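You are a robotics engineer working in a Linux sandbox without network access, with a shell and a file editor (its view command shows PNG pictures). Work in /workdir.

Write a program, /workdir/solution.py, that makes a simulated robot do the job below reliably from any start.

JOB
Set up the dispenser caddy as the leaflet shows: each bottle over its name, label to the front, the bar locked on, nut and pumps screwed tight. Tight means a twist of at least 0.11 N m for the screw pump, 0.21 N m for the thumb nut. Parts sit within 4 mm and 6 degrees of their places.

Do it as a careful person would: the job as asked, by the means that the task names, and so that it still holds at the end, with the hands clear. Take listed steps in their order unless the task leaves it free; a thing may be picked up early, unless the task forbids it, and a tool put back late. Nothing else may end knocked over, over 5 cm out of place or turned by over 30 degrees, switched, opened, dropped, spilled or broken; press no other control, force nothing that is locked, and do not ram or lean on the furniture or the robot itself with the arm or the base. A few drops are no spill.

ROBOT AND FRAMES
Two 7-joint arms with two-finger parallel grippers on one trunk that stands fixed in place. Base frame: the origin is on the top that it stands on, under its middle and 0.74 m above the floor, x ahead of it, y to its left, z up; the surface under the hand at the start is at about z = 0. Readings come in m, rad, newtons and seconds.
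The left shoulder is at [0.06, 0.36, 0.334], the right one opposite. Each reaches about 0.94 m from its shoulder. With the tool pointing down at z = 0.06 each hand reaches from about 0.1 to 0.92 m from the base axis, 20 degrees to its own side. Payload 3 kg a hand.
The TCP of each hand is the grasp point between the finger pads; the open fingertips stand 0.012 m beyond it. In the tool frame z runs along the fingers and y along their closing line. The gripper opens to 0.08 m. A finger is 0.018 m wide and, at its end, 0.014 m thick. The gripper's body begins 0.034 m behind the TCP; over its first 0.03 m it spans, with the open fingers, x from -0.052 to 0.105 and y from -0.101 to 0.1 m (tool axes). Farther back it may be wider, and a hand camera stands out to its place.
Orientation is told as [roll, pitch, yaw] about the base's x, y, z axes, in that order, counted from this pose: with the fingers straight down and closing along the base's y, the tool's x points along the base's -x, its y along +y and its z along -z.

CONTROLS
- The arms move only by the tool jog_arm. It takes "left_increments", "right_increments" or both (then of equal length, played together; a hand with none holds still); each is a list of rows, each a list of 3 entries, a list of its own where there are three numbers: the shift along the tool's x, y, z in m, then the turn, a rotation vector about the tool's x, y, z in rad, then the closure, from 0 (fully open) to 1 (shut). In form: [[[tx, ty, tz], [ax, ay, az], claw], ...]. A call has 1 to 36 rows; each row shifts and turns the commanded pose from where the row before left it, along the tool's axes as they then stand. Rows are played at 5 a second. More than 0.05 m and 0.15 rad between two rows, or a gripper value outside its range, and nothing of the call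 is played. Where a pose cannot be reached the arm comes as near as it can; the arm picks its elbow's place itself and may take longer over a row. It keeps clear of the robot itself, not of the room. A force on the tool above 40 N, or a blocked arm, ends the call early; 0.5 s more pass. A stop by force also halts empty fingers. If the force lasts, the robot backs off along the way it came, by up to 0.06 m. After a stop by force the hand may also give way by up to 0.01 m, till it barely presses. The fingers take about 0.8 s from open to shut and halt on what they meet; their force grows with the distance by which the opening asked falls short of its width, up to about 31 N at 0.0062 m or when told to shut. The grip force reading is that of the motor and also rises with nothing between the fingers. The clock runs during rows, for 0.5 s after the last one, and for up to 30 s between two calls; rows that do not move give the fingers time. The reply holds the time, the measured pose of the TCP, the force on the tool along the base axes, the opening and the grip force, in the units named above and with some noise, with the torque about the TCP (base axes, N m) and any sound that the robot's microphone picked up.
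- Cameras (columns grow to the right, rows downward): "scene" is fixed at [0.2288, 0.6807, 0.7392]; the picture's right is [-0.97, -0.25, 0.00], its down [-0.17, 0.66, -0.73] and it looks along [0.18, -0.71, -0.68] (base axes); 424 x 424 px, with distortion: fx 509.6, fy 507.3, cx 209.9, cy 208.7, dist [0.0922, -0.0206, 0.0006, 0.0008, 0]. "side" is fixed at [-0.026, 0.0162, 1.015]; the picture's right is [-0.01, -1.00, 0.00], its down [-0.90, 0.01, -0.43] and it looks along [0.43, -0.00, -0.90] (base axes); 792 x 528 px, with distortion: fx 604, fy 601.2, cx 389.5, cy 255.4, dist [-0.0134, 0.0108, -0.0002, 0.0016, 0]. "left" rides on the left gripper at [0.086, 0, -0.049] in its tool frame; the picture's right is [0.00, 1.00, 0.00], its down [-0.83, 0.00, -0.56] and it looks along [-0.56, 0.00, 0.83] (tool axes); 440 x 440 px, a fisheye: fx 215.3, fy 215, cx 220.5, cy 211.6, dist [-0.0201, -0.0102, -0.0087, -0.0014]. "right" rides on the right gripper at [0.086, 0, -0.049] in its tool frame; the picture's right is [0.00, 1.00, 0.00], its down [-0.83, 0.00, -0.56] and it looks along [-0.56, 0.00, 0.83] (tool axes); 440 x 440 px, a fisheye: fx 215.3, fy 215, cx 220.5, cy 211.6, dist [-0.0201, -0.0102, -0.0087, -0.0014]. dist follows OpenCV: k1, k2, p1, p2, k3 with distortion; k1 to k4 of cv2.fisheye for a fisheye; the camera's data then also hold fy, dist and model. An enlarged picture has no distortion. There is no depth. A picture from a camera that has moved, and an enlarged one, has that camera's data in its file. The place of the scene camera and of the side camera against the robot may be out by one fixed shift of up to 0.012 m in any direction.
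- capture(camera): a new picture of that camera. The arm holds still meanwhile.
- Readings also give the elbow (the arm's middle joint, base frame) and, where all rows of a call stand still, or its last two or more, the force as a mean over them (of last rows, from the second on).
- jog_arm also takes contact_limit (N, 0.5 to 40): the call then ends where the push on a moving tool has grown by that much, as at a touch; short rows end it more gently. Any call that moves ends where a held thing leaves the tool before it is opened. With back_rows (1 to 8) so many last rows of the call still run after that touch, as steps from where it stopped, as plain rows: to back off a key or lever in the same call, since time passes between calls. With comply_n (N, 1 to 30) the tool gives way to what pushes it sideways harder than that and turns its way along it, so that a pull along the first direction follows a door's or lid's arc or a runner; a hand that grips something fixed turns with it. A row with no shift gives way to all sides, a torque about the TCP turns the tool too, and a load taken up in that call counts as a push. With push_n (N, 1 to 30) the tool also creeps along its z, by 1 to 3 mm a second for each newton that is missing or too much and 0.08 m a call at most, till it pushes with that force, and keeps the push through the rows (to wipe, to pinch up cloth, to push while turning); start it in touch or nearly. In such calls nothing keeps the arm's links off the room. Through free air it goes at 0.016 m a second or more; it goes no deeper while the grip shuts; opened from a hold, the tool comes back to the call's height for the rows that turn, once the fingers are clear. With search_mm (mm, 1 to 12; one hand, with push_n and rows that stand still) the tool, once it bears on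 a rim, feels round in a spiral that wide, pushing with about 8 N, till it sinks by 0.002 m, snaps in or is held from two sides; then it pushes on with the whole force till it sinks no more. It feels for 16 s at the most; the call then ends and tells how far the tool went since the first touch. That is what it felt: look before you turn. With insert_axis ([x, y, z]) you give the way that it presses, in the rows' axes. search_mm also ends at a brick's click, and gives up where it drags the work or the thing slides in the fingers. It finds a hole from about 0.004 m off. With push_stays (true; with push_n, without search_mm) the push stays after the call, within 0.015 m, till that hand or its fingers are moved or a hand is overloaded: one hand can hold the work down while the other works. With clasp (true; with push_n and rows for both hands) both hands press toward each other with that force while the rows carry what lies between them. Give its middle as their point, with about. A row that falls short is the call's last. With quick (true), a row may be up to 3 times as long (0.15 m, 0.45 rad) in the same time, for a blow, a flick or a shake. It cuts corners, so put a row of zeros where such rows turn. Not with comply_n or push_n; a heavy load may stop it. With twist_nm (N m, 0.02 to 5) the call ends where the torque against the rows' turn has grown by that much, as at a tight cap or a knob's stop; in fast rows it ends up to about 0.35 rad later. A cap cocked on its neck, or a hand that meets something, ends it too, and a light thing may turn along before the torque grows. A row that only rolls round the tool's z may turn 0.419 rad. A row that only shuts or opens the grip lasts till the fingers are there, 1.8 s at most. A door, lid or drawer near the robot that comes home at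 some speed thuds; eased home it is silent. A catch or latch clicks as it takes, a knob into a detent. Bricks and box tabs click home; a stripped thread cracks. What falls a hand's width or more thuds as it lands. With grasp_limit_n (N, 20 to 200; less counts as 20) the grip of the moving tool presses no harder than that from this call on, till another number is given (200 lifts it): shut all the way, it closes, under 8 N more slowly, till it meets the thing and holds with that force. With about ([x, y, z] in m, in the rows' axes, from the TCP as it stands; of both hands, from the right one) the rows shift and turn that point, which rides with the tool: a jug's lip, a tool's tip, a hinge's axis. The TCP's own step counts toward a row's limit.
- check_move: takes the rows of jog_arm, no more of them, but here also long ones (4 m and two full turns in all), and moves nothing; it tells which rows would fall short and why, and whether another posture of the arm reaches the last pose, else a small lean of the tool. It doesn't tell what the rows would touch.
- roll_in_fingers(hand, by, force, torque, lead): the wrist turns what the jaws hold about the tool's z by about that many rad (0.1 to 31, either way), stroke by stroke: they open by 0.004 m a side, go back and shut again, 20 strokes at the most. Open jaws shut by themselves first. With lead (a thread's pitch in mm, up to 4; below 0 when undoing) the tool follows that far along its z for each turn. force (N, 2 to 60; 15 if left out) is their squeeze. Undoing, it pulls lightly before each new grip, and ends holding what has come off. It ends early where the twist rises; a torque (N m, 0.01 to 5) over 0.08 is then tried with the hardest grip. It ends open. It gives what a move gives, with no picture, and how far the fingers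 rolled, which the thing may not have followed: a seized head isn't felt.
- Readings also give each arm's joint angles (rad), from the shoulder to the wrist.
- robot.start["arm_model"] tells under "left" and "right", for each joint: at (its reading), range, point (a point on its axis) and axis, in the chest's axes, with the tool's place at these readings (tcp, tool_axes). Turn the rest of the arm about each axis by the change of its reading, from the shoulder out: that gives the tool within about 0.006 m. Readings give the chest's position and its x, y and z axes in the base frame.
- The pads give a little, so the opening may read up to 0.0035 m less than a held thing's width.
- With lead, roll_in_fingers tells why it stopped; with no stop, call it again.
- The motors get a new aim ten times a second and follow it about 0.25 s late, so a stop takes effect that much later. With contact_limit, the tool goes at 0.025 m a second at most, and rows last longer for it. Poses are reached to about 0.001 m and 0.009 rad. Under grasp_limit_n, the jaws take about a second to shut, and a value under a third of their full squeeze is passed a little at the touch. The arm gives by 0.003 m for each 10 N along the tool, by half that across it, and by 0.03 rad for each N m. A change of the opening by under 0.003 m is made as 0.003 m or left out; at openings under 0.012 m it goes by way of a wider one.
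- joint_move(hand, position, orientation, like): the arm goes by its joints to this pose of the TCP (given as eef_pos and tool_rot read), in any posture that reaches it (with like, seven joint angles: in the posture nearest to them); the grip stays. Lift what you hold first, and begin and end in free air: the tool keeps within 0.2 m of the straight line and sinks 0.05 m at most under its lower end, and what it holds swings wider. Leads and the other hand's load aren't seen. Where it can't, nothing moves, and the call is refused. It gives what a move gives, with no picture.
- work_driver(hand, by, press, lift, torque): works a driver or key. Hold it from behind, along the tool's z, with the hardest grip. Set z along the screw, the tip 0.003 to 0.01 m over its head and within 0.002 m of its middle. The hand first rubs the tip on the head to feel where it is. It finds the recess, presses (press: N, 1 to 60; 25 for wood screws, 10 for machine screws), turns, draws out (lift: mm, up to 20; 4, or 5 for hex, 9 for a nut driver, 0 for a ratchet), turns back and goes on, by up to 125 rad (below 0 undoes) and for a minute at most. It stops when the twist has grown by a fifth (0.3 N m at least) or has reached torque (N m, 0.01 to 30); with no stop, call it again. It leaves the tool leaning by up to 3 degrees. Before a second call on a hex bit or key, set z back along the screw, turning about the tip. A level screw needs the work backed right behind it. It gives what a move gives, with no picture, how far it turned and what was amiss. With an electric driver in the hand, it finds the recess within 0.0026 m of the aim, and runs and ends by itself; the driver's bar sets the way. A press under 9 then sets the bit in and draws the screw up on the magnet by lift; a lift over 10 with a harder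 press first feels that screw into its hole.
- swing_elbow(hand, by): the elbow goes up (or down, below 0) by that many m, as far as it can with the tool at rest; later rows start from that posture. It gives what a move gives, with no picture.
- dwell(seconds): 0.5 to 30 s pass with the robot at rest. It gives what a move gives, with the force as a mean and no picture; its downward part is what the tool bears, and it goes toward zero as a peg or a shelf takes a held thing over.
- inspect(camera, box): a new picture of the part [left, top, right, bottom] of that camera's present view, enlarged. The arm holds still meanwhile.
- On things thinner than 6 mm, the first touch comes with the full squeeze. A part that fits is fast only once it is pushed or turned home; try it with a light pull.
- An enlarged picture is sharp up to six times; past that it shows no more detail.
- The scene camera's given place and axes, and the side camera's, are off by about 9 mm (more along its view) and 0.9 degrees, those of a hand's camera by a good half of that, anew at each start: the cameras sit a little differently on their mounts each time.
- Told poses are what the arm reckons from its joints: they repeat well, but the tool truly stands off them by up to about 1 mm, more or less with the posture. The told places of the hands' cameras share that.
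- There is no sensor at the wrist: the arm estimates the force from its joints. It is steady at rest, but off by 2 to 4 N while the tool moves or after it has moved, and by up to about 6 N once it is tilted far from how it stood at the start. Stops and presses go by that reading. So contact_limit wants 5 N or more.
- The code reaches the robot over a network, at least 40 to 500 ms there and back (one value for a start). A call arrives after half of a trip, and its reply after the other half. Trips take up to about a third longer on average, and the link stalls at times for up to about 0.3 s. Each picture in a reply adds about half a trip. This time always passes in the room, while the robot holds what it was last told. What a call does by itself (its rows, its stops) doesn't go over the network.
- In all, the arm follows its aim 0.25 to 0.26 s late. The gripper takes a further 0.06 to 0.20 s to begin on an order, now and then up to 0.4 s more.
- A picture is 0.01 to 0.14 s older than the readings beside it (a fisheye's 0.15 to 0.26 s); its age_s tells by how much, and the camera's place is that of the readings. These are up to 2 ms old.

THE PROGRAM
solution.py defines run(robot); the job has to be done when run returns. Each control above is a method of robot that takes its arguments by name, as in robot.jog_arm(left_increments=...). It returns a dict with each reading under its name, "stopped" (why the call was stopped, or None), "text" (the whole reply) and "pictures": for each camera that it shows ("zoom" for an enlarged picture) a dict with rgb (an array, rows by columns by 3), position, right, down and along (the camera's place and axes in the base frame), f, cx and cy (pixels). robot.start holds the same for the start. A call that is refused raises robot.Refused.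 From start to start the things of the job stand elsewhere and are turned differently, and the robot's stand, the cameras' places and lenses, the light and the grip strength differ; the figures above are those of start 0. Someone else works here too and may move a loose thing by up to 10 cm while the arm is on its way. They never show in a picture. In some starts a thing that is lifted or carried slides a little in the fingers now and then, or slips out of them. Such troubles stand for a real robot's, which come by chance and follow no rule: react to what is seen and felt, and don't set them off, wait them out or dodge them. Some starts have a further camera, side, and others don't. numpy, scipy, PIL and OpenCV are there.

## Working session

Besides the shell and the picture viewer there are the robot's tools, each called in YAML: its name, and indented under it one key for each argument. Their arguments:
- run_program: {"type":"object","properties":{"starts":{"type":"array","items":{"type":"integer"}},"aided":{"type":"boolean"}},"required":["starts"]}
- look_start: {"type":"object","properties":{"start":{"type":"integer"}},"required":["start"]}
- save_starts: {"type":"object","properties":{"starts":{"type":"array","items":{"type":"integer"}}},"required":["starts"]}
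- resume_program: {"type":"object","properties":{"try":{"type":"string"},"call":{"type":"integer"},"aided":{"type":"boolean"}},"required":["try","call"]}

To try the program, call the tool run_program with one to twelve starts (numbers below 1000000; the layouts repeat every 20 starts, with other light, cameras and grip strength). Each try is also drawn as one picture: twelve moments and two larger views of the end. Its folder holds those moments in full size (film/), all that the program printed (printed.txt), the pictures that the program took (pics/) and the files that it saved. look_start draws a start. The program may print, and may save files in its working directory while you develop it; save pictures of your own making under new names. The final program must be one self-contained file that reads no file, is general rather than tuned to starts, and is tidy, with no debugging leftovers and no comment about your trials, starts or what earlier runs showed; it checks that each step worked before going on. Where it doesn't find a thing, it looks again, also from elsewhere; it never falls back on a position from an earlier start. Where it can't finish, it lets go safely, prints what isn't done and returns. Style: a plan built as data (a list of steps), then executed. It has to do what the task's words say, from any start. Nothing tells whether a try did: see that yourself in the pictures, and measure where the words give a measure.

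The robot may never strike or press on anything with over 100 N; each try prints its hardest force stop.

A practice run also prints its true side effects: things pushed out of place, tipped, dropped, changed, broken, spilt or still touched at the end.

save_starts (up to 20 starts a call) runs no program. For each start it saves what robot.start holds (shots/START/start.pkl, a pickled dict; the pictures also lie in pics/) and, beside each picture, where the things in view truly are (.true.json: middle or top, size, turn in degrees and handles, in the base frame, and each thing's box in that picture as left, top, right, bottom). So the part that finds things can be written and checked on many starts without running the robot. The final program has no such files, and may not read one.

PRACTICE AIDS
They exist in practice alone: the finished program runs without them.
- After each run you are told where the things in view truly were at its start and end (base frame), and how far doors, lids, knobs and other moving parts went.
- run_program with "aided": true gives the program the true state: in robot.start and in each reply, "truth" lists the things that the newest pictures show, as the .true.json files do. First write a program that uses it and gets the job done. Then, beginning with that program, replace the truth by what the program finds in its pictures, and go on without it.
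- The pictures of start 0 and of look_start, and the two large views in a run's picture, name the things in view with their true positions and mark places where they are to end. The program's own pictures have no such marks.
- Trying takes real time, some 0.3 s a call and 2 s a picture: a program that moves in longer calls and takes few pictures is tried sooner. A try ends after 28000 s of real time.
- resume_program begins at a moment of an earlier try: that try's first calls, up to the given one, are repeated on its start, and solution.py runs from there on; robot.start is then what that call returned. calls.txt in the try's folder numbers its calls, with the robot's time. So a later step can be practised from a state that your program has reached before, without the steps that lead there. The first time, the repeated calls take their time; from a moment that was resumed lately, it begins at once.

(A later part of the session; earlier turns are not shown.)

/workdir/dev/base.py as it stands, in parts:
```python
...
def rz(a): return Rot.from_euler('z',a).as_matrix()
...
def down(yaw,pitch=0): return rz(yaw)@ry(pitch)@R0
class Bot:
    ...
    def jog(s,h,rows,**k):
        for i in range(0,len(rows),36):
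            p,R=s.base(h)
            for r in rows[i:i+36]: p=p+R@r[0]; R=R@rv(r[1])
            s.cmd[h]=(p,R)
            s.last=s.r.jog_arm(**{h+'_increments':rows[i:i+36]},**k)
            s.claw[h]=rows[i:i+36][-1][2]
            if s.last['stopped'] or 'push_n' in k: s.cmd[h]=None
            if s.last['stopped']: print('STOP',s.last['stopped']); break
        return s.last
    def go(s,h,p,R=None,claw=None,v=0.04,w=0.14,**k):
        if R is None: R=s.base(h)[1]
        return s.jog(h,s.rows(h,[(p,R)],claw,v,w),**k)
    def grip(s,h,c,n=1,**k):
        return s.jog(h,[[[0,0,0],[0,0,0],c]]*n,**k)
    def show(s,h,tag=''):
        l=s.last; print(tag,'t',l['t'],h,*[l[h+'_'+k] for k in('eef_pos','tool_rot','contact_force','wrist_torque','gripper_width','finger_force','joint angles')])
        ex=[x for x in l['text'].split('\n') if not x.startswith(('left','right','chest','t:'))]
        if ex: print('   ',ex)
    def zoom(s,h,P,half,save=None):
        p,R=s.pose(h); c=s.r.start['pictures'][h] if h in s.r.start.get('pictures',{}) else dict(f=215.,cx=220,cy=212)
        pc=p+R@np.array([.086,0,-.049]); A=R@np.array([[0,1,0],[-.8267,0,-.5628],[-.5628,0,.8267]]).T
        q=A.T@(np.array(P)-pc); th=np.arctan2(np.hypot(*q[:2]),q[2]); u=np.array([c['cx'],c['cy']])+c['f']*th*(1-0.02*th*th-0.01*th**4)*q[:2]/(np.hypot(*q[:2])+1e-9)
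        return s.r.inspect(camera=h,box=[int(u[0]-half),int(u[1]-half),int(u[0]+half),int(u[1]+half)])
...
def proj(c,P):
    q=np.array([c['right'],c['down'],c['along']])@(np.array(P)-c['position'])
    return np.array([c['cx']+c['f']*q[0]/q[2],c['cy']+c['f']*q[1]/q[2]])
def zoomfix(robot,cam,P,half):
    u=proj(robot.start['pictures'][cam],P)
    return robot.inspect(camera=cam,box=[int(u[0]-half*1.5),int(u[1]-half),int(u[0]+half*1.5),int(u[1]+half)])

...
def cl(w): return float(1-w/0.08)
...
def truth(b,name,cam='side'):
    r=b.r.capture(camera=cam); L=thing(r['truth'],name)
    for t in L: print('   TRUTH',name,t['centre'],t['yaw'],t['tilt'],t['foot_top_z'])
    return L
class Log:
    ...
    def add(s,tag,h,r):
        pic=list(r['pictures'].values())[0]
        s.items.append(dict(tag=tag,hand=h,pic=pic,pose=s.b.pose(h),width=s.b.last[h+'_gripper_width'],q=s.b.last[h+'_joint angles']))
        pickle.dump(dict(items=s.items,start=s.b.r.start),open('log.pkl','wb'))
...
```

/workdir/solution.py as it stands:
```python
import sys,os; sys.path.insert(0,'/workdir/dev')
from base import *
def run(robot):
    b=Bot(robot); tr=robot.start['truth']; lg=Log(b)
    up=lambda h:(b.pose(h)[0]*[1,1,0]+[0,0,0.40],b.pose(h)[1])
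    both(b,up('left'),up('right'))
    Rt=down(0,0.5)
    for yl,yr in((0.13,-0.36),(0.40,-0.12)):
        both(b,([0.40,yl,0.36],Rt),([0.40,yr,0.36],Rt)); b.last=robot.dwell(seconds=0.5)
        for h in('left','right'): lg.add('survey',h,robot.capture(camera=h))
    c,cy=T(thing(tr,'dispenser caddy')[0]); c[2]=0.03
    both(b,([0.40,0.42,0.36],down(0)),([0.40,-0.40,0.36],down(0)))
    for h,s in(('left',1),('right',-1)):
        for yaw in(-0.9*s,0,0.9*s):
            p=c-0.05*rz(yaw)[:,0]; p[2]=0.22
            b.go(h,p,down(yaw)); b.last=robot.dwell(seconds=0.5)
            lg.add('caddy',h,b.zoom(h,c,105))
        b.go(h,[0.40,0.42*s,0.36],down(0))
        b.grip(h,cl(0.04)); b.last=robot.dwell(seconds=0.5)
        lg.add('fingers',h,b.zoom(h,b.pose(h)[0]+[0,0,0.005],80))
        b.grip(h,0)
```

```bash
mkdir -p /workdir/src; cd /workdir; cat > src/a_geom.py <<'E'
"""Set up the dispenser caddy: bottles, locking bar, thumb nut and pumps.

The hand cameras find the parts by colour and then place them by their edges.
The job is a list of steps (see PLAN); every step is checked before the next.
Lengths are in metres, angles in radians, poses are 4 x 4 matrices.
"""
import itertools
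from dataclasses import dataclass

import cv2
import numpy as np
from scipy.spatial.transform import Rotation

# ---------------------------------------------------------------- geometry

X, Y, Z = np.eye(3)
TURN = 2 * np.pi
TOOL_DOWN = np.diag([-1.0, 1.0, -1.0])


def rotation(vector):
    return Rotation.from_rotvec(np.array(vector, float)).as_matrix()


def rotation_vector(matrix):
    return Rotation.from_matrix(matrix).as_rotvec()


def frame(position=(0, 0, 0), axes=None):
    pose = np.eye(4)
    pose[:3, 3] = position
    if axes is not None:
        pose[:3, :3] = axes
    return pose


def standing(position, yaw):
    return frame(position, rotation(yaw * Z))


def inverse(pose):
    return frame(-pose[:3, :3].T @ pose[:3, 3], pose[:3, :3].T)


def apply(pose, points):
    return np.asarray(points, float) @ pose[:3, :3].T + pose[:3, 3]


def shifted(pose, offset):
    return frame(pose[:3, 3] + offset, pose[:3, :3])


def turned(pose, vector, about=None):
    """The pose turned by a rotation vector (base axes) about a point, by default its origin."""
    about = pose[:3, 3] if about is None else about
    turn = rotation(vector)
    return frame(about + turn @ (pose[:3, 3] - about), turn @ pose[:3, :3])


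def separation(a, b):
    """Distance and angle between two poses."""
    return (np.linalg.norm(a[:3, 3] - b[:3, 3]),
            np.linalg.norm(rotation_vector(a[:3, :3].T @ b[:3, :3])))


def wrap(angle, period=TURN):
    return (angle + period / 2) % period - period / 2


def yaw_of(pose):
    return np.arctan2(pose[1, 0], pose[0, 0])


def tilt_of(pose):
    return np.arccos(np.clip(pose[2, 2], -1, 1))


def unit(vector):
    return vector / (np.linalg.norm(vector, axis=-1, keepdims=True) + 1e-12)


# ------------------------------------------------------------------ shapes

EDGE_STEP = 0.003


def line_samples(a, b):
    """Points along a straight edge and its direction at each."""
    a, b = np.array(a, float), np.array(b, float)
    count = max(2, int(np.linalg.norm(b - a) / EDGE_STEP + 0.37))
    along = (np.arange(count)[:, None] + 1) / (count + 1)
    return a + along * (b - a), np.tile(unit(b - a), (count, 1))


def outline_samples(x0, x1, y0, y1, z):
    corners = [(x0, y0, z), (x1, y0, z), (x1, y1, z), (x0, y1, z)]
    return [line_samples(corners[i - 1], corners[i]) for i in range(4)]


def circle_samples(centre, radius):
    count = max(12, int(TURN * radius / EDGE_STEP * 1.3))
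    angle = np.arange(count) * TURN / count
    out = np.c_[np.cos(angle), np.sin(angle), 0 * angle]
    return centre + radius * out, np.cross(Z, out)


class Box:
    """A cuboid between two corners, optionally in a frame of its own."""

    def __init__(self, low, high, colour=None, pose=None, edged=True):
        low, high = np.array(low, float), np.array(high, float)
        self.half = (high - low) / 2
        self.pose = (np.eye(4) if pose is None else pose) @ frame((low + high) / 2)
        self.colour, self.edged = colour, edged
        self.hull = apply(self.pose, np.array(list(itertools.product((-1, 1), repeat=3))) * self.half)

    def distance(self, points):
        over = np.abs(apply(inverse(self.pose), points)) - self.half
        return np.linalg.norm(np.maximum(over, 0), axis=-1) + np.minimum(over.max(-1), 0)

    def span(self, start, step, margin):
        """Where the rays start + t * step (own frame) enter and leave the solid."""
        step = np.where(np.abs(step) < 1e-9, 1e-9, step)
        a, b = (-self.half - margin - start) / step, (self.half + margin - start) / step
        return np.minimum(a, b).max(1), np.maximum(a, b).min(1)

    def own_edges(self, eye):
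        x, y, z = self.half
        uprights = [line_samples((i * x, j * y, -z), (i * x, j * y, z)) for i in (-1, 1) for j in (-1, 1)]
        return outline_samples(-x, x, -y, y, z) + outline_samples(-x, x, -y, y, -z) + uprights

    def skin(self, step):
        grid = np.stack(np.meshgrid(*[np.linspace(-h, h, int(2 * h / step) + 2) for h in self.half]), -1)
        grid = grid.reshape(-1, 3)
        return apply(self.pose, grid[np.isclose(np.abs(grid), self.half).any(1)])


class Rod:
    """A cylinder between two points; its far end may be chamfered."""

    def __init__(self, a, b, radius, colour=None, edged=True, chamfer=0.0):
        a, b = np.array(a, float), np.array(b, float)
        axis = unit(b - a)
        across = unit(np.cross(Y if abs(axis[1]) < 0.9 else X, axis))
        self.pose = frame((a + b) / 2, np.c_[across, np.cross(axis, across), axis])
        self.radius, self.half = radius, np.linalg.norm(b - a) / 2
        self.colour, self.edged, self.chamfer = colour, edged, chamfer
        self.hull = apply(self.pose, np.vstack([circle_samples(z * Z, radius)[0] for z in (-self.half, self.half)]))

    def distance(self, points):
        local = apply(inverse(self.pose), points)
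        over = np.stack([np.hypot(local[..., 0], local[..., 1]) - self.radius, np.abs(local[..., 2]) - self.half], -1)
        return np.linalg.norm(np.maximum(over, 0), axis=-1) + np.minimum(over.max(-1), 0)

    def span(self, start, step, margin):
        a = step[:, 0] ** 2 + step[:, 1] ** 2 + 1e-15
        b = step[:, :2] @ start[:2]
        square = b * b - a * (start[:2] @ start[:2] - (self.radius + margin) ** 2)
        root = np.sqrt(np.maximum(square, 0))
        rise = np.where(np.abs(step[:, 2]) < 1e-9, 1e-9, step[:, 2])
        low, high = (-self.half - margin - start[2]) / rise, (self.half + margin - start[2]) / rise
        enter = np.maximum((-b - root) / a, np.minimum(low, high))
        return enter, np.where(square > 0, np.minimum((-b + root) / a, np.maximum(low, high)), -np.inf)

    def own_edges(self, eye):
        bearing = np.arctan2(eye[1], eye[0])
        spread = np.arccos(min(1, self.radius / (np.hypot(eye[0], eye[1]) + 1e-9)))
        edges = [circle_samples(-self.half * Z, self.radius), circle_samples(self.half * Z, self.radius - self.chamfer)]
        for angle in (bearing - spread, bearing + spread):
            foot = self.radius * np.array([np.cos(angle), np.sin(angle), 0])
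            edges.append(line_samples(foot - self.half * Z, foot + (self.half - self.chamfer) * Z))
        return edges

    def skin(self, step):
        ring = circle_samples(0 * Z, self.radius)[0][::2]
        levels = np.linspace(-self.half, self.half, int(2 * self.half / step) + 2)
        return apply(self.pose, np.vstack([ring + z * Z for z in levels] + [[-self.half * Z, self.half * Z]]))


class Shape:
    """Solids, and marks: further edges such as the rims of holes."""

    def __init__(self, solids, marks=(), step=0.005):
        self.solids, self.marks = solids, list(marks)
        self.hull = np.vstack([solid.hull for solid in solids])
        self.skin = np.vstack([solid.skin(step) for solid in solids])
        self.middle = (self.hull.min(0) + self.hull.max(0)) / 2
        self.radius = np.linalg.norm(self.hull - self.middle, axis=1).max()

    def distance(self, points):
        return np.min([solid.distance(points) for solid in self.solids], 0)

    def hides(self, eye, points, margin):
        hidden = np.zeros(len(points), bool)
        for solid in self.solids:
            start = apply(inverse(solid.pose), eye)
            enter, leave = solid.span(start, (points - eye) @ solid.pose[:3, :3], margin)
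            hidden |= (enter < leave) & (enter < 1) & (leave > 0)
        return hidden

    def edges(self, eye):
        """Points and directions of the edges, hidden ones included, for an eye in the shape's frame."""
        edges = list(self.marks)
        for solid in self.solids:
            if solid.edged:
                edges += [(apply(solid.pose, points), along @ solid.pose[:3, :3].T)
                          for points, along in solid.own_edges(apply(inverse(solid.pose), eye))]
        return np.vstack([edge[0] for edge in edges]), np.vstack([edge[1] for edge in edges])


@dataclass(eq=False)
class Thing:
    name: str
    shape: Shape
    pose: np.ndarray

    @property
    def middle(self):
        return apply(self.pose, self.shape.middle)

E
cat > src/c_vision.py <<'E'

# ------------------------------------------------------------ pictures, edges


class Mount:
    """How a camera truly sits against its told pose."""

    def __init__(self):
        self.error = np.eye(4)


class View:
    """A picture with its camera; `screens` are the parts of the robot that may stand in its way."""

    def __init__(self, picture, mount, screens=()):
        self.rgb = np.asarray(picture['rgb'])
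        axes = np.c_[picture['right'], picture['down'], picture['along']]
        self.told = frame(picture['position'], Rotation.from_matrix(axes).as_matrix())
        self.focal = np.array([picture['f'], picture.get('fy', picture['f'])], float)
        self.centre = np.array([picture['cx'], picture['cy']], float)
        self.model, self.dist = picture.get('model'), picture.get('dist')
        self.mount, self.screens, self.slack = mount, list(screens), np.eye(4)
        self.smooth = cv2.GaussianBlur(np.log(self.rgb.astype(np.float32) + 30), (0, 0), 0.7)

    @property
    def pose(self):
        return self.told @ self.mount.error @ self.slack

    @property
    def eye(self):
        return self.pose[:3, 3]

    def pixels(self, local):
        """Pixels of points in the camera's frame."""
        off = np.hypot(local[..., 0], local[..., 1]) + 1e-12
        if self.model == 'fisheye':
            angle = np.minimum(np.arctan2(off, local[..., 2]), 1.3)
            bent = angle * (1 + sum(k * angle ** (2 * i + 2) for i, k in enumerate(self.dist)))
        else:
            bent = off / np.maximum(local[..., 2], 1e-4)
            if self.model == 'radial':
                square = np.minimum(bent, 1.2) ** 2
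                bent = bent * (1 + self.dist[0] * square + self.dist[1] * square ** 2)
        return self.centre + self.focal * local[..., :2] * (bent / off)[..., None]

    def project(self, points):
        return self.pixels(apply(inverse(self.pose), points))

    def shows(self, pixels, border=3):
        size = np.array(self.rgb.shape[1::-1])
        inside = ((pixels >= border) & (pixels <= size - 1 - border)).all(-1)
        if self.model == 'fisheye':
            inside &= np.linalg.norm(pixels - self.centre, axis=-1) < size[0] / 2 - border - 2
        return inside

    def hidden(self, points, things, margin=0.002):
        hidden = np.zeros(len(points), bool)
        for thing in itertools.chain(things, self.screens):
            back = inverse(thing.pose)
            hidden |= thing.shape.hides(apply(back, self.eye), apply(back, points), margin)
        return hidden

    def sample(self, pixels, image=None):
        pixels = pixels.astype(np.float32)
        image = self.smooth if image is None else image
        return cv2.remap(image, pixels[..., 0], pixels[..., 1], cv2.INTER_LINEAR, borderMode=cv2.BORDER_REPLICATE)


def visible_edges(view, thing, others):
    """Base-frame points of a thing's edges that the view shows, their pixels, and normals in the picture."""
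    eye = apply(inverse(thing.pose), view.eye)
    points, along = thing.shape.edges(eye)
    index = np.flatnonzero(~thing.shape.hides(eye, points, -0.0002))
    points, along = apply(thing.pose, points[index]), along[index] @ thing.pose[:3, :3].T
    pixels = view.project(points)
    keep = view.shows(pixels) & (np.abs(np.sum(unit(points - view.eye) * along, 1)) < 0.96)
    keep &= ~view.hidden(points, [other for other in others if other is not thing], 0.0005)
    tangent = unit(view.project(points[keep] + 1e-4 * along[keep]) - pixels[keep])
    return points[keep], pixels[keep], tangent[:, ::-1] * [-1, 1], index[keep]


def edge_strength(view, pixels, normals, reach):
    """Contrast across the edge direction, at every half pixel within reach."""
    offsets = np.arange(-reach - 1, reach + 1.25, 0.5)
    line = pixels[:, None] + offsets[None, :, None] * normals[:, None]
    tangents = (normals[:, ::-1] * [1, -1])[:, None]
    profile = np.mean([view.sample(line + k * tangents) for k in (-2, -1, 0, 1, 2)], 0)
    return offsets[1:-1], np.linalg.norm(profile[:, 2:] - profile[:, :-2], axis=2)


def nearest_edges(view, pixels, normals, reach):
    """For each pixel: the offset along its normal to the likeliest edge, and a weight for it."""
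    offsets, strength = edge_strength(view, pixels, normals, reach)
    before, here, after = strength[:, :-2], strength[:, 1:-1], strength[:, 2:]
    offsets = offsets[1:-1]
    merit = np.where((here >= before) & (here > after), here / (here + 0.1), 0) * np.exp(-0.7 * (offsets / reach) ** 2)
    best = (np.arange(len(pixels)), merit.argmax(1))
    bend = np.maximum(2 * here[best] - before[best] - after[best], 1e-6)
    offset = offsets[best[1]] + 0.25 * np.clip((after[best] - before[best]) / bend, -1, 1)
    return offset, np.where(merit[best] > 0, np.clip((here[best] - 0.015) / 0.06, 0, 1), 0)
E
cat > dev/dims.py <<'E'
import sys,glob,pickle,numpy as np
exec(open('/workdir/src/a_geom.py').read()); exec(open('/workdir/src/c_vision.py').read())
np.set_printoptions(precision=2,suppress=True,linewidth=200)
def pads(tool,w):
    s=[Box((-.011,k*w/2 if k>0 else -w/2-.016,-.008),(.011,w/2+.016 if k>0 else -w/2,.014)) for k in(-1,1)]
    s+=[Box((-.013,k*w/2 if k>0 else -w/2-.03,-.036),(.013,w/2+.03 if k>0 else -w/2,-.006)) for k in(-1,1)]
    s+=[Box((-.022,-.11,-.1),(.022,.11,-.033))]
    return Thing('hand',Shape(s,step=.05),tool)
def caddy(d):
    m=[]
    for k in range(3):
        x=d['x0']+k*d['pitch']; m+=outline_samples(x-d['px']/2,x+d['px']/2,-d['py']/2,d['py']/2,d['h'])
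    return Shape([Box((-d['L']/2,-d['W']/2,0),(d['L']/2,d['W']/2,d['h'])),Rod((d['xp'],0,d['h']),(d['xp'],0,d['hp']),d['rp']),Rod((d['xp'],0,d['hp']),(d['xp'],0,.118),d['rs'],chamfer=.001)],m,step=.05)
def bar(d):
    m=[circle_samples(np.array([d['b0']+k*d['bp'],0,.006]),d['br']) for k in range(3)]+[circle_samples(np.array([d['b3'],0,.006]),d['bs'])]
    return Shape([Box((-d['bL']/2,-d['bW']/2,0),(d['bL']/2,d['bW']/2,.006))],m,step=.05)
def twist(v): return frame(v[:3],rotation(v[3:]))
def draw(view,things,name,sc=2):
    im=cv2.resize(view.rgb[:,:,::-1],None,fx=sc,fy=sc,interpolation=cv2.INTER_CUBIC)
    for t in things:
        for u in visible_edges(view,t,things)[1]: cv2.circle(im,tuple(np.round(((u+.5)*sc-.5)*8).astype(int)),6,(0,0,255),-1,cv2.LINE_AA,3)
    return im
def fit(views,things,makers,D,free,reaches,mounts,sig_body,jit=(.0004,.001),pix=0.0):
    for reach in reaches:
        nb=len(things); nm=len(mounts); N=6*(nb+nm+len(views))+len(free); H=np.zeros((N,N)); g=np.zeros(N); res=[]
        for ti,t in enumerate(things): t.shape=makers[ti](D)
        alt={k:[makers[ti]({**D,k:D[k]+1e-7}) for ti in range(nb)] for k in free}
        for vi,v in enumerate(views):
            for ti,t in enumerate(things):
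                P,u,n,idx=visible_edges(v,t,things)
                if len(P)<5: continue
                off,w=nearest_edges(v,u,n,reach); w=w/(1+(off/(reach*.35))**2)**2; res+=list(np.abs(off[w>.1]))
                Pc=apply(inverse(v.pose),P); gc=np.stack([np.sum((v.pixels(Pc+1e-6*e)-u)*n,1)/1e-6 for e in np.eye(3)],1); gw=gc@v.pose[:3,:3].T
                J=np.zeros((len(P),N)); J[:,6*ti:6*ti+6]=np.c_[gw,np.cross(P-t.pose[:3,3],gw)]
                Jc=-np.c_[gc,np.cross(Pc,gc)]
                if v.mount in mounts: mi=nb+mounts.index(v.mount); J[:,6*mi:6*mi+6]=Jc
                k=nb+nm+vi; J[:,6*k:6*k+6]=Jc
                eye=apply(inverse(t.pose),v.eye); P0=t.shape.edges(eye)[0][idx]
                for j,kk in enumerate(free):
                    J[:,N-len(free)+j]=np.sum(((alt[kk][ti].edges(eye)[0][idx]-P0)/1e-7)@t.pose[:3,:3].T*gw,1)
                H+=J.T@(J*w[:,None]); g+=J.T@(w*off)
        lg=lambda T:np.r_[T[:3,3],rotation_vector(T[:3,:3])]
        sig=np.r_[np.concatenate([sig_body]*nb),np.tile([.005]*3+[.01]*3,nm),np.tile([jit[0]]*3+[jit[1]]*3,len(views)),[.002]*len(free)]
        cur=np.r_[np.zeros(6*nb),np.ravel([lg(m.error) for m in mounts]),np.ravel([lg(v.slack) for v in views]),np.zeros(len(free))]
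        x=np.linalg.solve(H+np.diag(1/sig**2),g-cur/sig**2)
        for ti,t in enumerate(things): t.pose=shifted(turned(t.pose,x[6*ti+3:6*ti+6]),x[6*ti:6*ti+3])
        for mi,m in enumerate(mounts): m.error=m.error@twist(x[6*(nb+mi):6*(nb+mi)+6])
        for vi,v in enumerate(views): v.slack=v.slack@twist(x[6*(nb+nm+vi):6*(nb+nm+vi)+6])
        for j,k in enumerate(free): D[k]+=x[N-len(free)+j]
    for ti,t in enumerate(things): t.shape=makers[ti](D)
    return np.median(res)
def tr(L,name,z=0):
    t=[t for t in L if t['name']==name][0]; return standing([*t['centre'][:2],z],np.radians(t['yaw']))
lg=lambda T:np.r_[T[:3,3]*1e3,rotation_vector(T[:3,:3])*1e3]
D0=dict(L=.26,W=.068,h=.024,x0=-.095,pitch=.07,px=.05,py=.05,xp=.115,hp=.098,rp=.008,rs=.004,bL=.246,bW=.038,b0=-.099,bp=.07,b3=.109,br=.013,bs=.005)
if __name__=='__main__':
  out=[]
  for f in sorted(glob.glob('/workdir/runs/00[68]_*/log.pkl')):
    L=pickle.load(open(f,'rb')); truth=L['start']['truth']; M={h:Mount() for h in('left','right')}
    views=[View(i['pic'],M[i['hand']],[pads(frame(*i['pose']),i['width'])]) for i in L['items'] if i['tag']=='caddy']
    D=dict(D0); things=[Thing('c',caddy(D),tr(truth,'dispenser caddy')),Thing('b',bar(D),tr(truth,'locking bar',.012))]
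    p0=[t.pose.copy() for t in things]
    sb=np.array([.01,.01,1e-7,1e-7,1e-7,.05])
    fit(views,things,[caddy,bar],D,[],[16,16,12,10,8,6,5],list(M.values()),sb)
    r=fit(views,things,[caddy,bar],D,list(D),[6,5,4,3,3,2,2,2],list(M.values()),sb)
    print(f.split('/')[-2],round(r,2),lg(M['left'].error),lg(M['right'].error),lg(inverse(p0[0])@things[0].pose)[[0,1,5]])
    out.append(list(D.values()))
    if 'start0' in f: cv2.imwrite('/workdir/v/a.png',np.hstack([draw(v,things,'') for v in views[1:3]]))
  out=np.array(out)*1e3
  print(*[f'{k}={m:.2f}+-{s:.2f}' for k,m,s in zip(D,np.median(out,0),out.std(0))])
E
time python3 dev/dims.py
```

```text
006_start0 0.2 [-1.48  4.86 -7.54 12.08  4.58  2.61] [ 3.19  6.43  2.74  0.92 -6.72 -6.48] [1.82 1.76 9.46]
006_start14 0.24 [-0.16 -3.79 -6.28 -6.58  0.58 -0.55] [  1.61  -0.7  -12.12   0.54  -1.19  -1.4 ] [-0.55 -1.06  6.63]
006_start2 0.24 [-2.99  0.36 -1.61 16.62 10.59 -6.04] [ 1.45  2.7  -6.05 11.02 -3.9   9.82] [ 0.23 -0.55  0.82]
008_start10 0.17 [ 0.1  -2.26 -3.81  9.18  0.13  0.84] [-0.17  1.62  0.06  7.87 -3.69 -3.09] [0.28 0.24 2.  ]
008_start15 0.28 [ 3.88 -0.71  0.26 -0.02  1.77  3.53] [ 4.39 -1.88 -7.36 -1.42  0.6  -7.53] [ 0.69  0.06 -0.77]
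008_start16 0.23 [-1.99  0.65  1.49  1.16  5.51  6.24] [ 0.62  2.28 -5.33 10.26  3.51  0.91] [-0.77 -0.77 -0.86]
008_start17 0.29 [-10.11  -1.01   2.2   -1.77  18.8   14.83] [-3.24  2.38  0.43 18.4  12.85 15.55] [ -0.26   1.19 -12.35]
008_start19 0.23 [  2.24   6.69   2.6   27.75 -13.17  -8.86] [-3.16  4.79 -1.9   6.56 -2.04  0.34] [ 0.06  2.71 -7.06]
008_start4 0.21 [-6.03 -1.58  2.14  6.36 -4.23  0.46] [ 4.54 -0.82 -3.13  8.33  2.52 -1.81] [  0.01   0.   -11.56]
008_start7 0.29 [-3.98  1.29  8.9  22.5   6.23  4.27] [  2.73  -0.44   3.6  -18.91  -2.59   0.78] [ 1.69 -0.46  3.94]
008_start8 0.29 [ 1.87 -0.72  2.11  0.72 -5.72 -6.74] [ 13.19  11.9    7.02  56.66 -27.89 -26.27] [-1.77  0.44 -5.47]
L=261.02+-0.86 W=68.20+-0.57 h=23.98+-0.46 x0=-96.16+-0.72 pitch=70.13+-0.39 px=47.97+-0.39 py=48.29+-0.65 xp=112.56+-0.92 hp=98.22+-0.34 rp=7.83+-0.12 rs=3.79+-0.16 bL=245.91+-0.34 bW=37.54+-0.35 b0=-99.22+-0.73 bp=70.19+-0.82 b3=109.00+-0.30 br=13.20+-0.21 bs=5.00+-0.14
real	0m22.167s
user	0m42.474s
sys	0m0.184s
```

View /workdir/v/a.png

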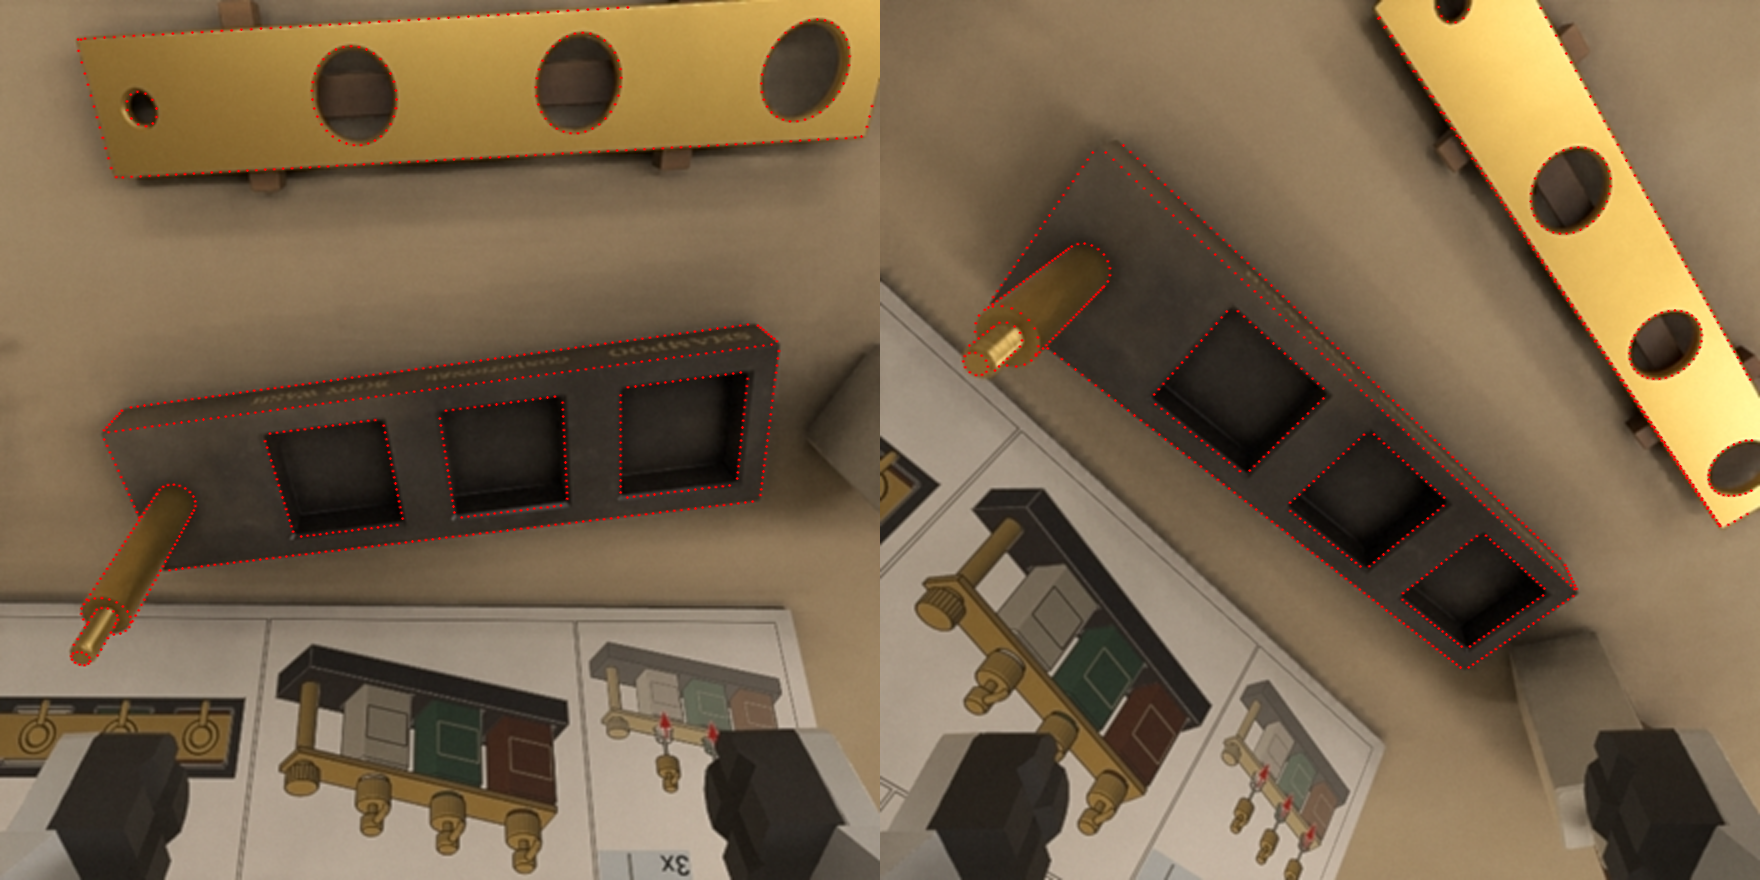

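```bash
cd /workdir
cat > dev/col.py <<'E'
from dims import *
def feats(rgb):
    l=np.log(cv2.GaussianBlur(rgb.astype(np.float32),(0,0),.7)+6)
    return np.stack([l[...,0]-l[...,1],l[...,2]-l[...,1],l.mean(2)],-1)
W=900; cv=np.full((600,2*W,3),255,np.uint8)
cols={'table':(120,160,190),'caddy':(0,0,0),'bar':(0,200,255),'nut':(0,120,255),'sham':(0,0,200),'cond':(0,150,0),'body':(255,100,0),'stand':(200,0,200),'pump':(0,255,200)}
tabs=[]
for f in sorted(glob.glob('/workdir/runs/00[68]_*/log.pkl')):
    L=pickle.load(open(f,'rb')); truth=L['start']['truth']
    for i in L['items'][:4]:
        v=View(i['pic'],Mount()); F=feats(v.rgb)
        g=np.stack(np.meshgrid(np.arange(.15,.5,.01),np.arange(-.25,.25,.01)+i['pose'][0][1],[0]),-1).reshape(1,-1,3)
        T=v.sample(v.project(g),F)[0]; t0=np.median(T,0); tabs.append(t0)
        S={'table':T[::20]}
        rng=np.random.default_rng(0)
        for t in truth:
            n=t['name']; P=standing([*t['centre'][:2],0],np.radians(t['yaw']))
            if abs(t['centre'][1]-i['pose'][0][1])>.3: continue
            U=lambda a,b:rng.uniform(a,b,(25,3))
            if 'caddy' in n: k,p='caddy',U((-.11,-.02,.024),(.09,.02,.024))
            elif 'locking' in n: k,p='bar',U((.07,-.008,.018),(.09,.008,.018))
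            elif 'nut' in n: k,p='nut',U((-.003,-.003,.018),(.003,.003,.018))
            elif 'bottle' in n: k,p=n[:4],U((-.014,-.014,.03),(.014,.014,.09))
            elif 'stand' in n: k,p='stand',U((.025,-.015,.094),(.04,.005,.094))
            elif 'pump' in n and t['tilt']==0: k,p='pump',U((-.003,.006,.11),(.003,.012,.125))
            else: continue
            S[k]=v.sample(v.project(apply(P,p))[None],F)[0]
        for k,s in S.items():
            for a in s-t0:
                cv2.circle(cv,(int(450+a[0]*600),int(150-a[1]*350)),1,cols[k],-1)
                cv2.circle(cv,(int(W+550+a[2]*350),int(150-a[1]*350)),1,cols[k],-1)
for x in np.arange(-.6,.7,.2): cv2.putText(cv,f'{x:.1f}',(int(450+x*600)-10,595),0,.45,(0,0,0))
for x in np.arange(-1.5,1.1,.5): cv2.putText(cv,f'{x:.1f}',(int(W+550+x*350)-10,595),0,.45,(0,0,0))
for y in np.arange(-1.2,.5,.2): cv2.putText(cv,f'{y:.1f}',(W-20,int(150-y*350)+4),0,.45,(0,0,0))
cv2.imwrite('/workdir/v/a.png',cv); tabs=np.array(tabs); print(tabs.min(0),tabs.max(0))
E
cd dev; python3 col.py
```

```text
[ 0.04 -0.3   4.48] [ 0.19 -0.17  5.1 ]
```

View /workdir/v/a.png

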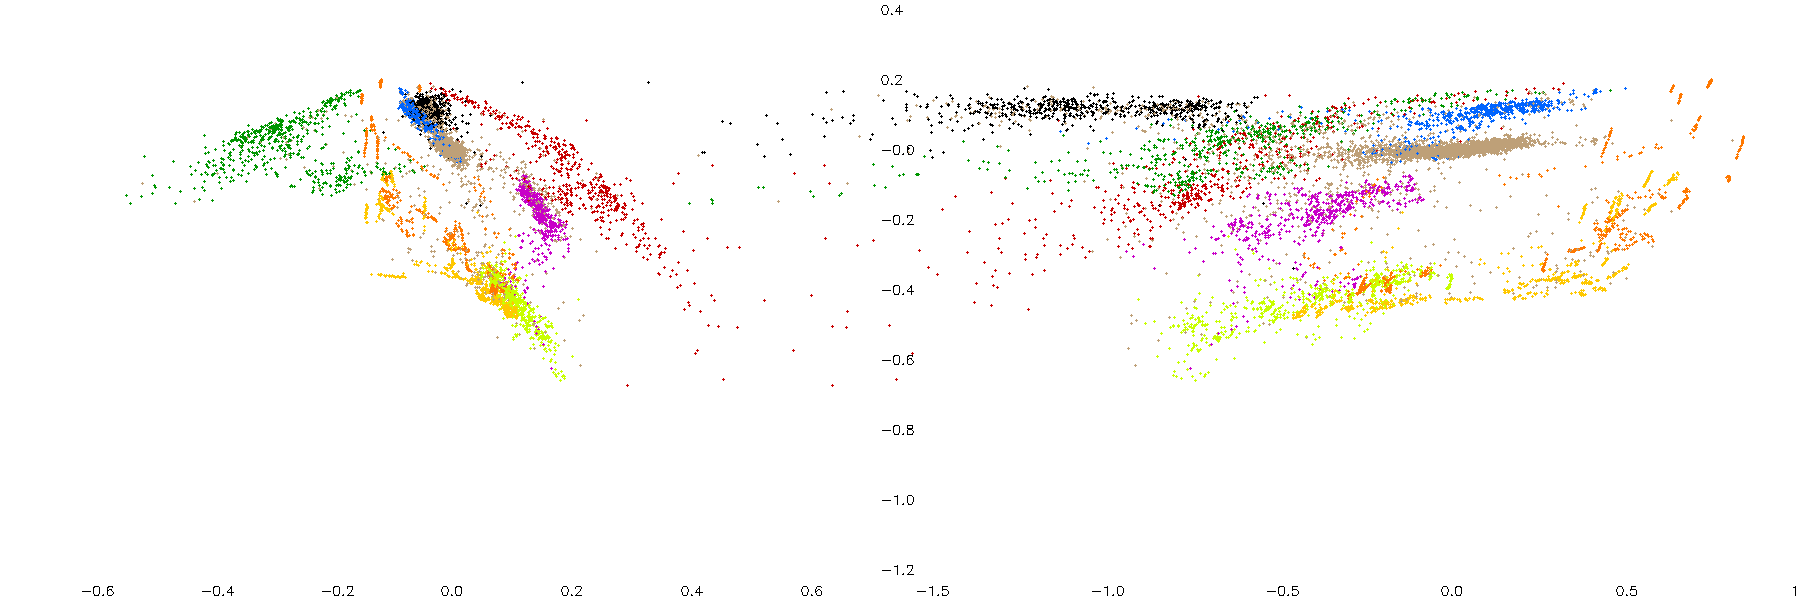

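```bash
cd /workdir; cat > dev/cls.py <<'E'
from dims import *
PALETTE = {
    'table': [(0.01, -0.02, -0.8), (0, 0, -0.2), (-0.01, 0.015, 0.25)],
    'dark': [(-0.03, 0.10, -1.9), (-0.045, 0.13, -0.6)],
    'white': [(-0.04, 0.07, -0.3), (-0.06, 0.10, 0.1), (-0.09, 0.16, 0.45)],
    'green': [(-0.2, -0.1, -0.9), (-0.5, -0.1, -1.2), (-0.3, 0.04, -0.55), (-0.19, 0.15, 0.0)],
    'brown': [(0.42, -0.45, -1.2), (0.27, -0.15, -0.75), (0.18, 0.02, -0.5), (0.04, 0.14, -0.05)],
    'wood': [(0.11, -0.08, -0.1), (0.17, -0.22, -0.55), (0.16, -0.27, -1.1)],
    'brass': [(0.16, -0.62, -0.9), (0.08, -0.42, -0.3), (0.03, -0.33, 0.35), (-0.1, -0.15, 0.6), (-0.12, 0.15, 0.85)],
}
def feats(rgb):
    l=np.log(cv2.GaussianBlur(rgb.astype(np.float32),(0,0),.7)+6)
    return np.stack([l[...,0]-l[...,1],l[...,2]-l[...,1],l.mean(2)],-1)
def classify(F):
    s=np.array([1/.035,1/.045,1/.2],np.float32); F=F*s; D=[]
    for k,pl in PALETTE.items():
        pl=np.array(pl,np.float32)*s; d=[]
        for a,b in zip(pl,pl[1:]):
            t=np.clip((F-a)@(b-a)/((b-a)@(b-a)),0,1); d.append(np.linalg.norm(F-a-t[...,None]*(b-a),axis=-1))
        D.append(np.min(d,0))
    D=np.array(D); P=np.exp(-2*(D-D.min(0))); return P/P.sum(0)
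cols=np.array([(120,160,190),(0,0,0),(255,255,255),(0,170,0),(0,0,220),(200,0,200),(0,230,255)],float)
if __name__=='__main__':
  rows=[]
  for s in (0,17,7):
    L=pickle.load(open(glob.glob(f'/workdir/runs/00[68]_start{s}/log.pkl')[0],'rb')); r=[]
    for i in L['items'][1:3]:
        v=View(i['pic'],Mount()); F=feats(v.rgb)
        g=np.stack(np.meshgrid(np.arange(.15,.5,.01),np.arange(-.25,.25,.01)+i['pose'][0][1],[0]),-1).reshape(1,-1,3)
        t0=np.median(v.sample(v.project(g),F)[0],0)
        xs,ys=np.arange(.75,-.05,-.002),np.arange(.44,-.44,-.002)+i['pose'][0][1]*1.15
        G=np.stack([*np.meshgrid(xs,ys,indexing='ij'),np.zeros((len(xs),len(ys)))],-1); u=v.project(G)
        P=classify(v.sample(u,F)-t0)
        r+=[v.sample(u,v.rgb)[...,::-1],np.einsum('khw,kc->hwc',P,cols).astype(np.uint8)]
    rows.append(np.hstack(r))
  cv2.imwrite('/workdir/v/a.png',np.vstack(rows))
E
cd dev; python3 cls.py
```

```text
(no output)
```

View /workdir/v/a.png

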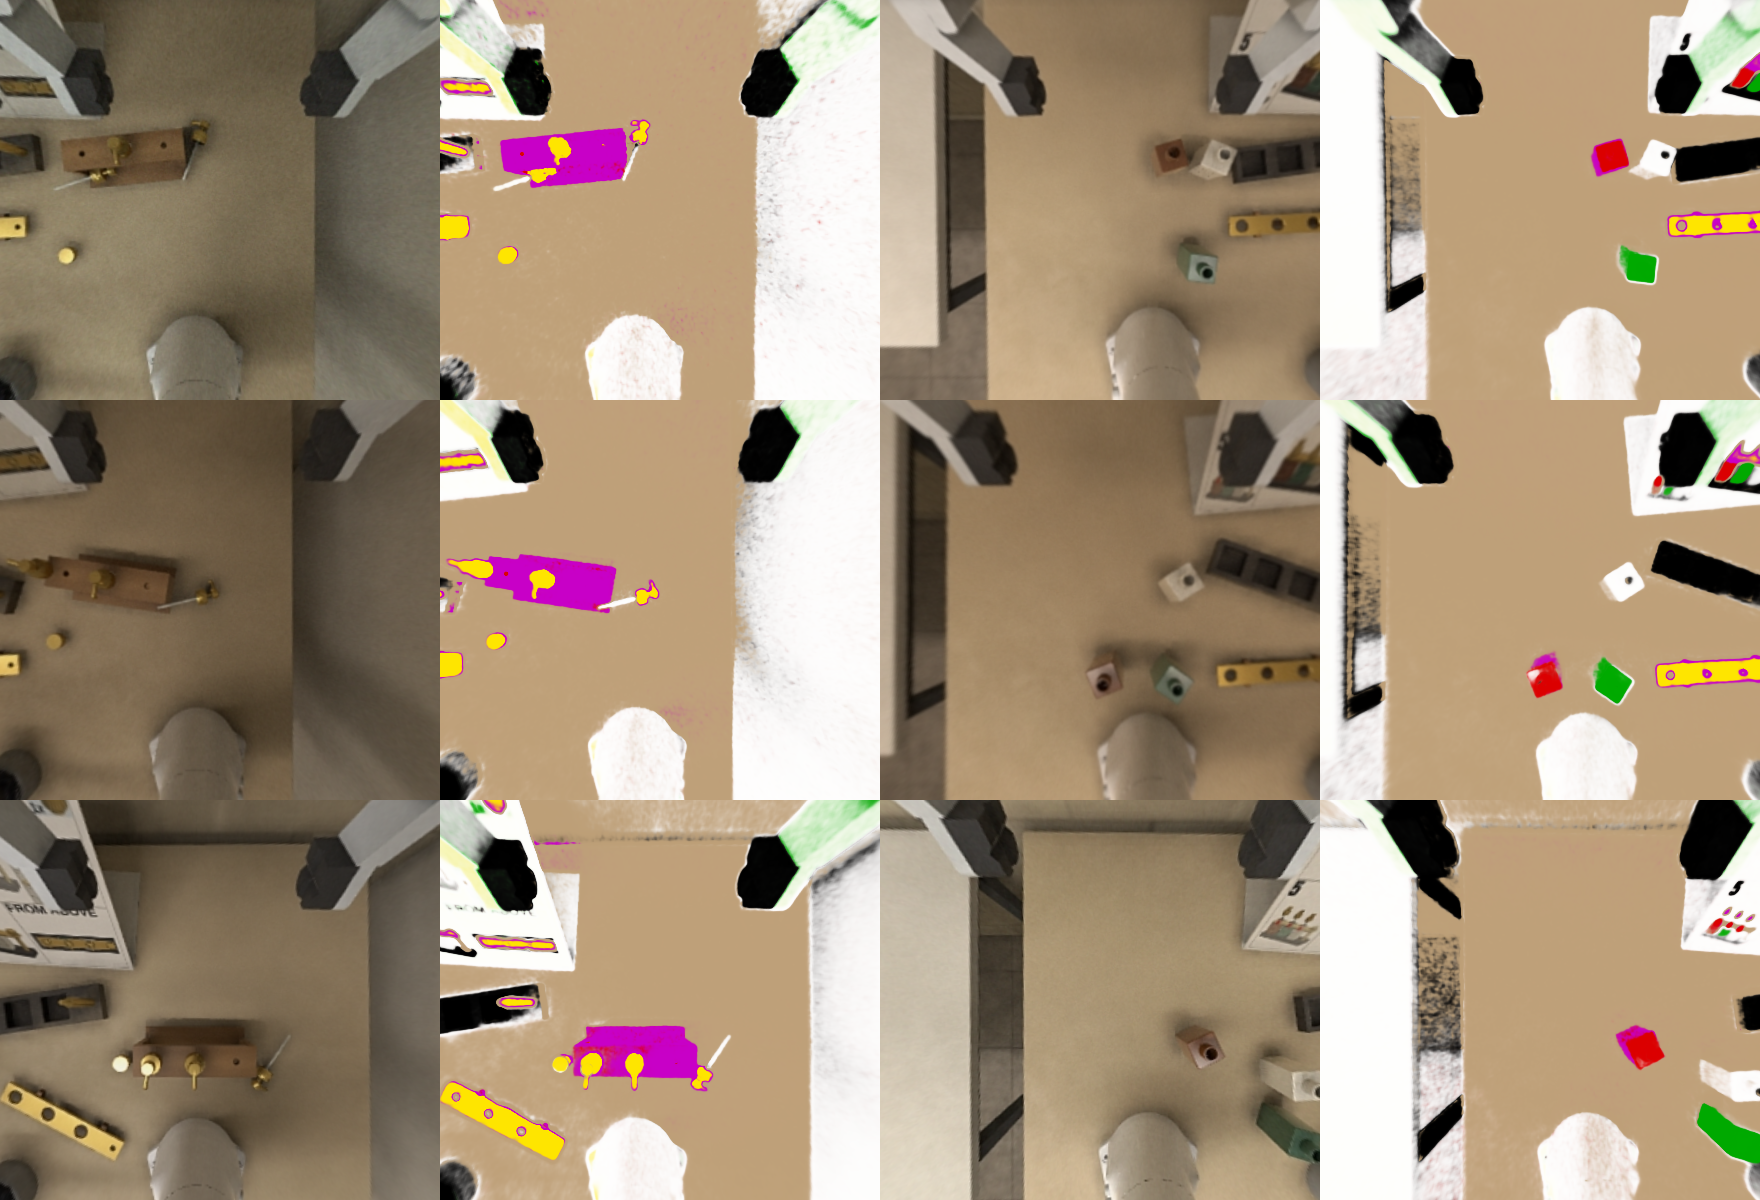

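```bash
cd /workdir
cat >> dev/base.py <<'E'
import builtins
_LOG=open('log.txt','a') if 'runs' in __import__('os').getcwd() else None
def print(*a,**k): builtins.print(*a,**k,file=_LOG,flush=True)
def _show(s,h,tag=''):
    l=s.last; print(tag,l['t'],*[l[h+'_'+k] for k in('eef_pos','tool_rot','contact_force','wrist_torque','gripper_width','finger_force')],'q7',l[h+'_joint angles'][6])
    ex=[x for x in l['text'].split('\n') if not x.startswith(('left','right','chest','t:','head pan'))]
    if ex: print('   ',ex)
Bot.show=_show
E
sed -i "s/print('STOP',s.last\['stopped'\]); break/break/" dev/base.py
cat > solution.py <<'E'
import sys,os; sys.path.insert(0,'/workdir/dev')
from base import *
def run(robot):
    b=Bot(robot); tr=robot.start['truth']; lg=Log(b)
    c,cy=T(thing(tr,'dispenser caddy')[0]); ex=rz(cy)[:,0]
    b.go('right',[0.45,-0.40,0.38],down(0))
    b.go('left',[0.42,0.25,0.34],down(0))
    h='left'
    def look(tag,P,half):
        b.last=robot.dwell(seconds=0.5); lg.add(tag,h,b.zoom(h,P,half))
    for name,k in (('body wash bottle',2),('conditioner bottle',1),('shampoo bottle',0)):
        p,y=T(thing(tr,name)[0]); d=wrap(cy-y)
        opts=[(max(abs(wrap(y+j*np.pi/2)),abs(wrap(y+j*np.pi/2)+d)),wrap(y+j*np.pi/2)) for j in range(4)]
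        g=min(opts)[1]
        b.go(h,[p[0],p[1],0.26],down(g),claw=0); b.go(h,[p[0],p[1],0.15]); look('bottle',p+[0,0,.02],85)
        b.go(h,[p[0],p[1],0.085],down(g))
        b.grip(h,1)
        b.go(h,[p[0],p[1],0.26],down(g))
        q=c+ex*(-0.096+0.07*k)
        b.go(h,[q[0],q[1],0.26],down(g+d)); b.go(h,[q[0],q[1],0.12],down(g+d)); b.show(h,'over'); look('held',q*[1,1,0]+[0,0,0.09],110)
        b.go(h,[q[0],q[1],0.088],down(g+d),v=0.003,contact_limit=6); b.show(h,'down')
        b.grip(h,cl(0.052)); b.go(h,[q[0],q[1],0.26]); b.go(h,[0.40,0.27,0.3])
        truth(b,name)
    p,y=T(thing(tr,'locking bar')[0]); gp=p+rz(y)[:,0]*0.006; q=c+ex*0.009
    g=wrap(y+np.pi); d=wrap(cy-y)
    b.go(h,[gp[0],gp[1],0.2],down(g),claw=cl(0.06)); b.go(h,[gp[0],gp[1],0.09]); look('bar',p,130)
    b.go(h,[gp[0],gp[1],0.0165],v=0.01,contact_limit=6); b.show(h,'at bar'); b.grip(h,1); b.show(h,'grip')
    b.go(h,[gp[0],gp[1],0.17]); b.show(h,'up'); b.go(h,[q[0],q[1],0.17],down(g+d)); b.go(h,[q[0],q[1],0.13]); b.show(h,'over'); look('heldbar',q*[1,1,0]+[0,0,0.12]-ex*0.03,140)
    b.go(h,[q[0],q[1],0.095],v=0.003,contact_limit=6); b.show(h,'down')
    b.grip(h,cl(0.046)); b.go(h,[q[0],q[1],0.26]); b.go(h,[0.40,0.40,0.3],down(0))
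    for n in('locking bar','shampoo bottle','conditioner bottle','body wash bottle'): truth(b,n)
    zoomfix(robot,'side',c*[1,1,0]+[0,0,0.06],60)
E
```

```text
(no output)
```

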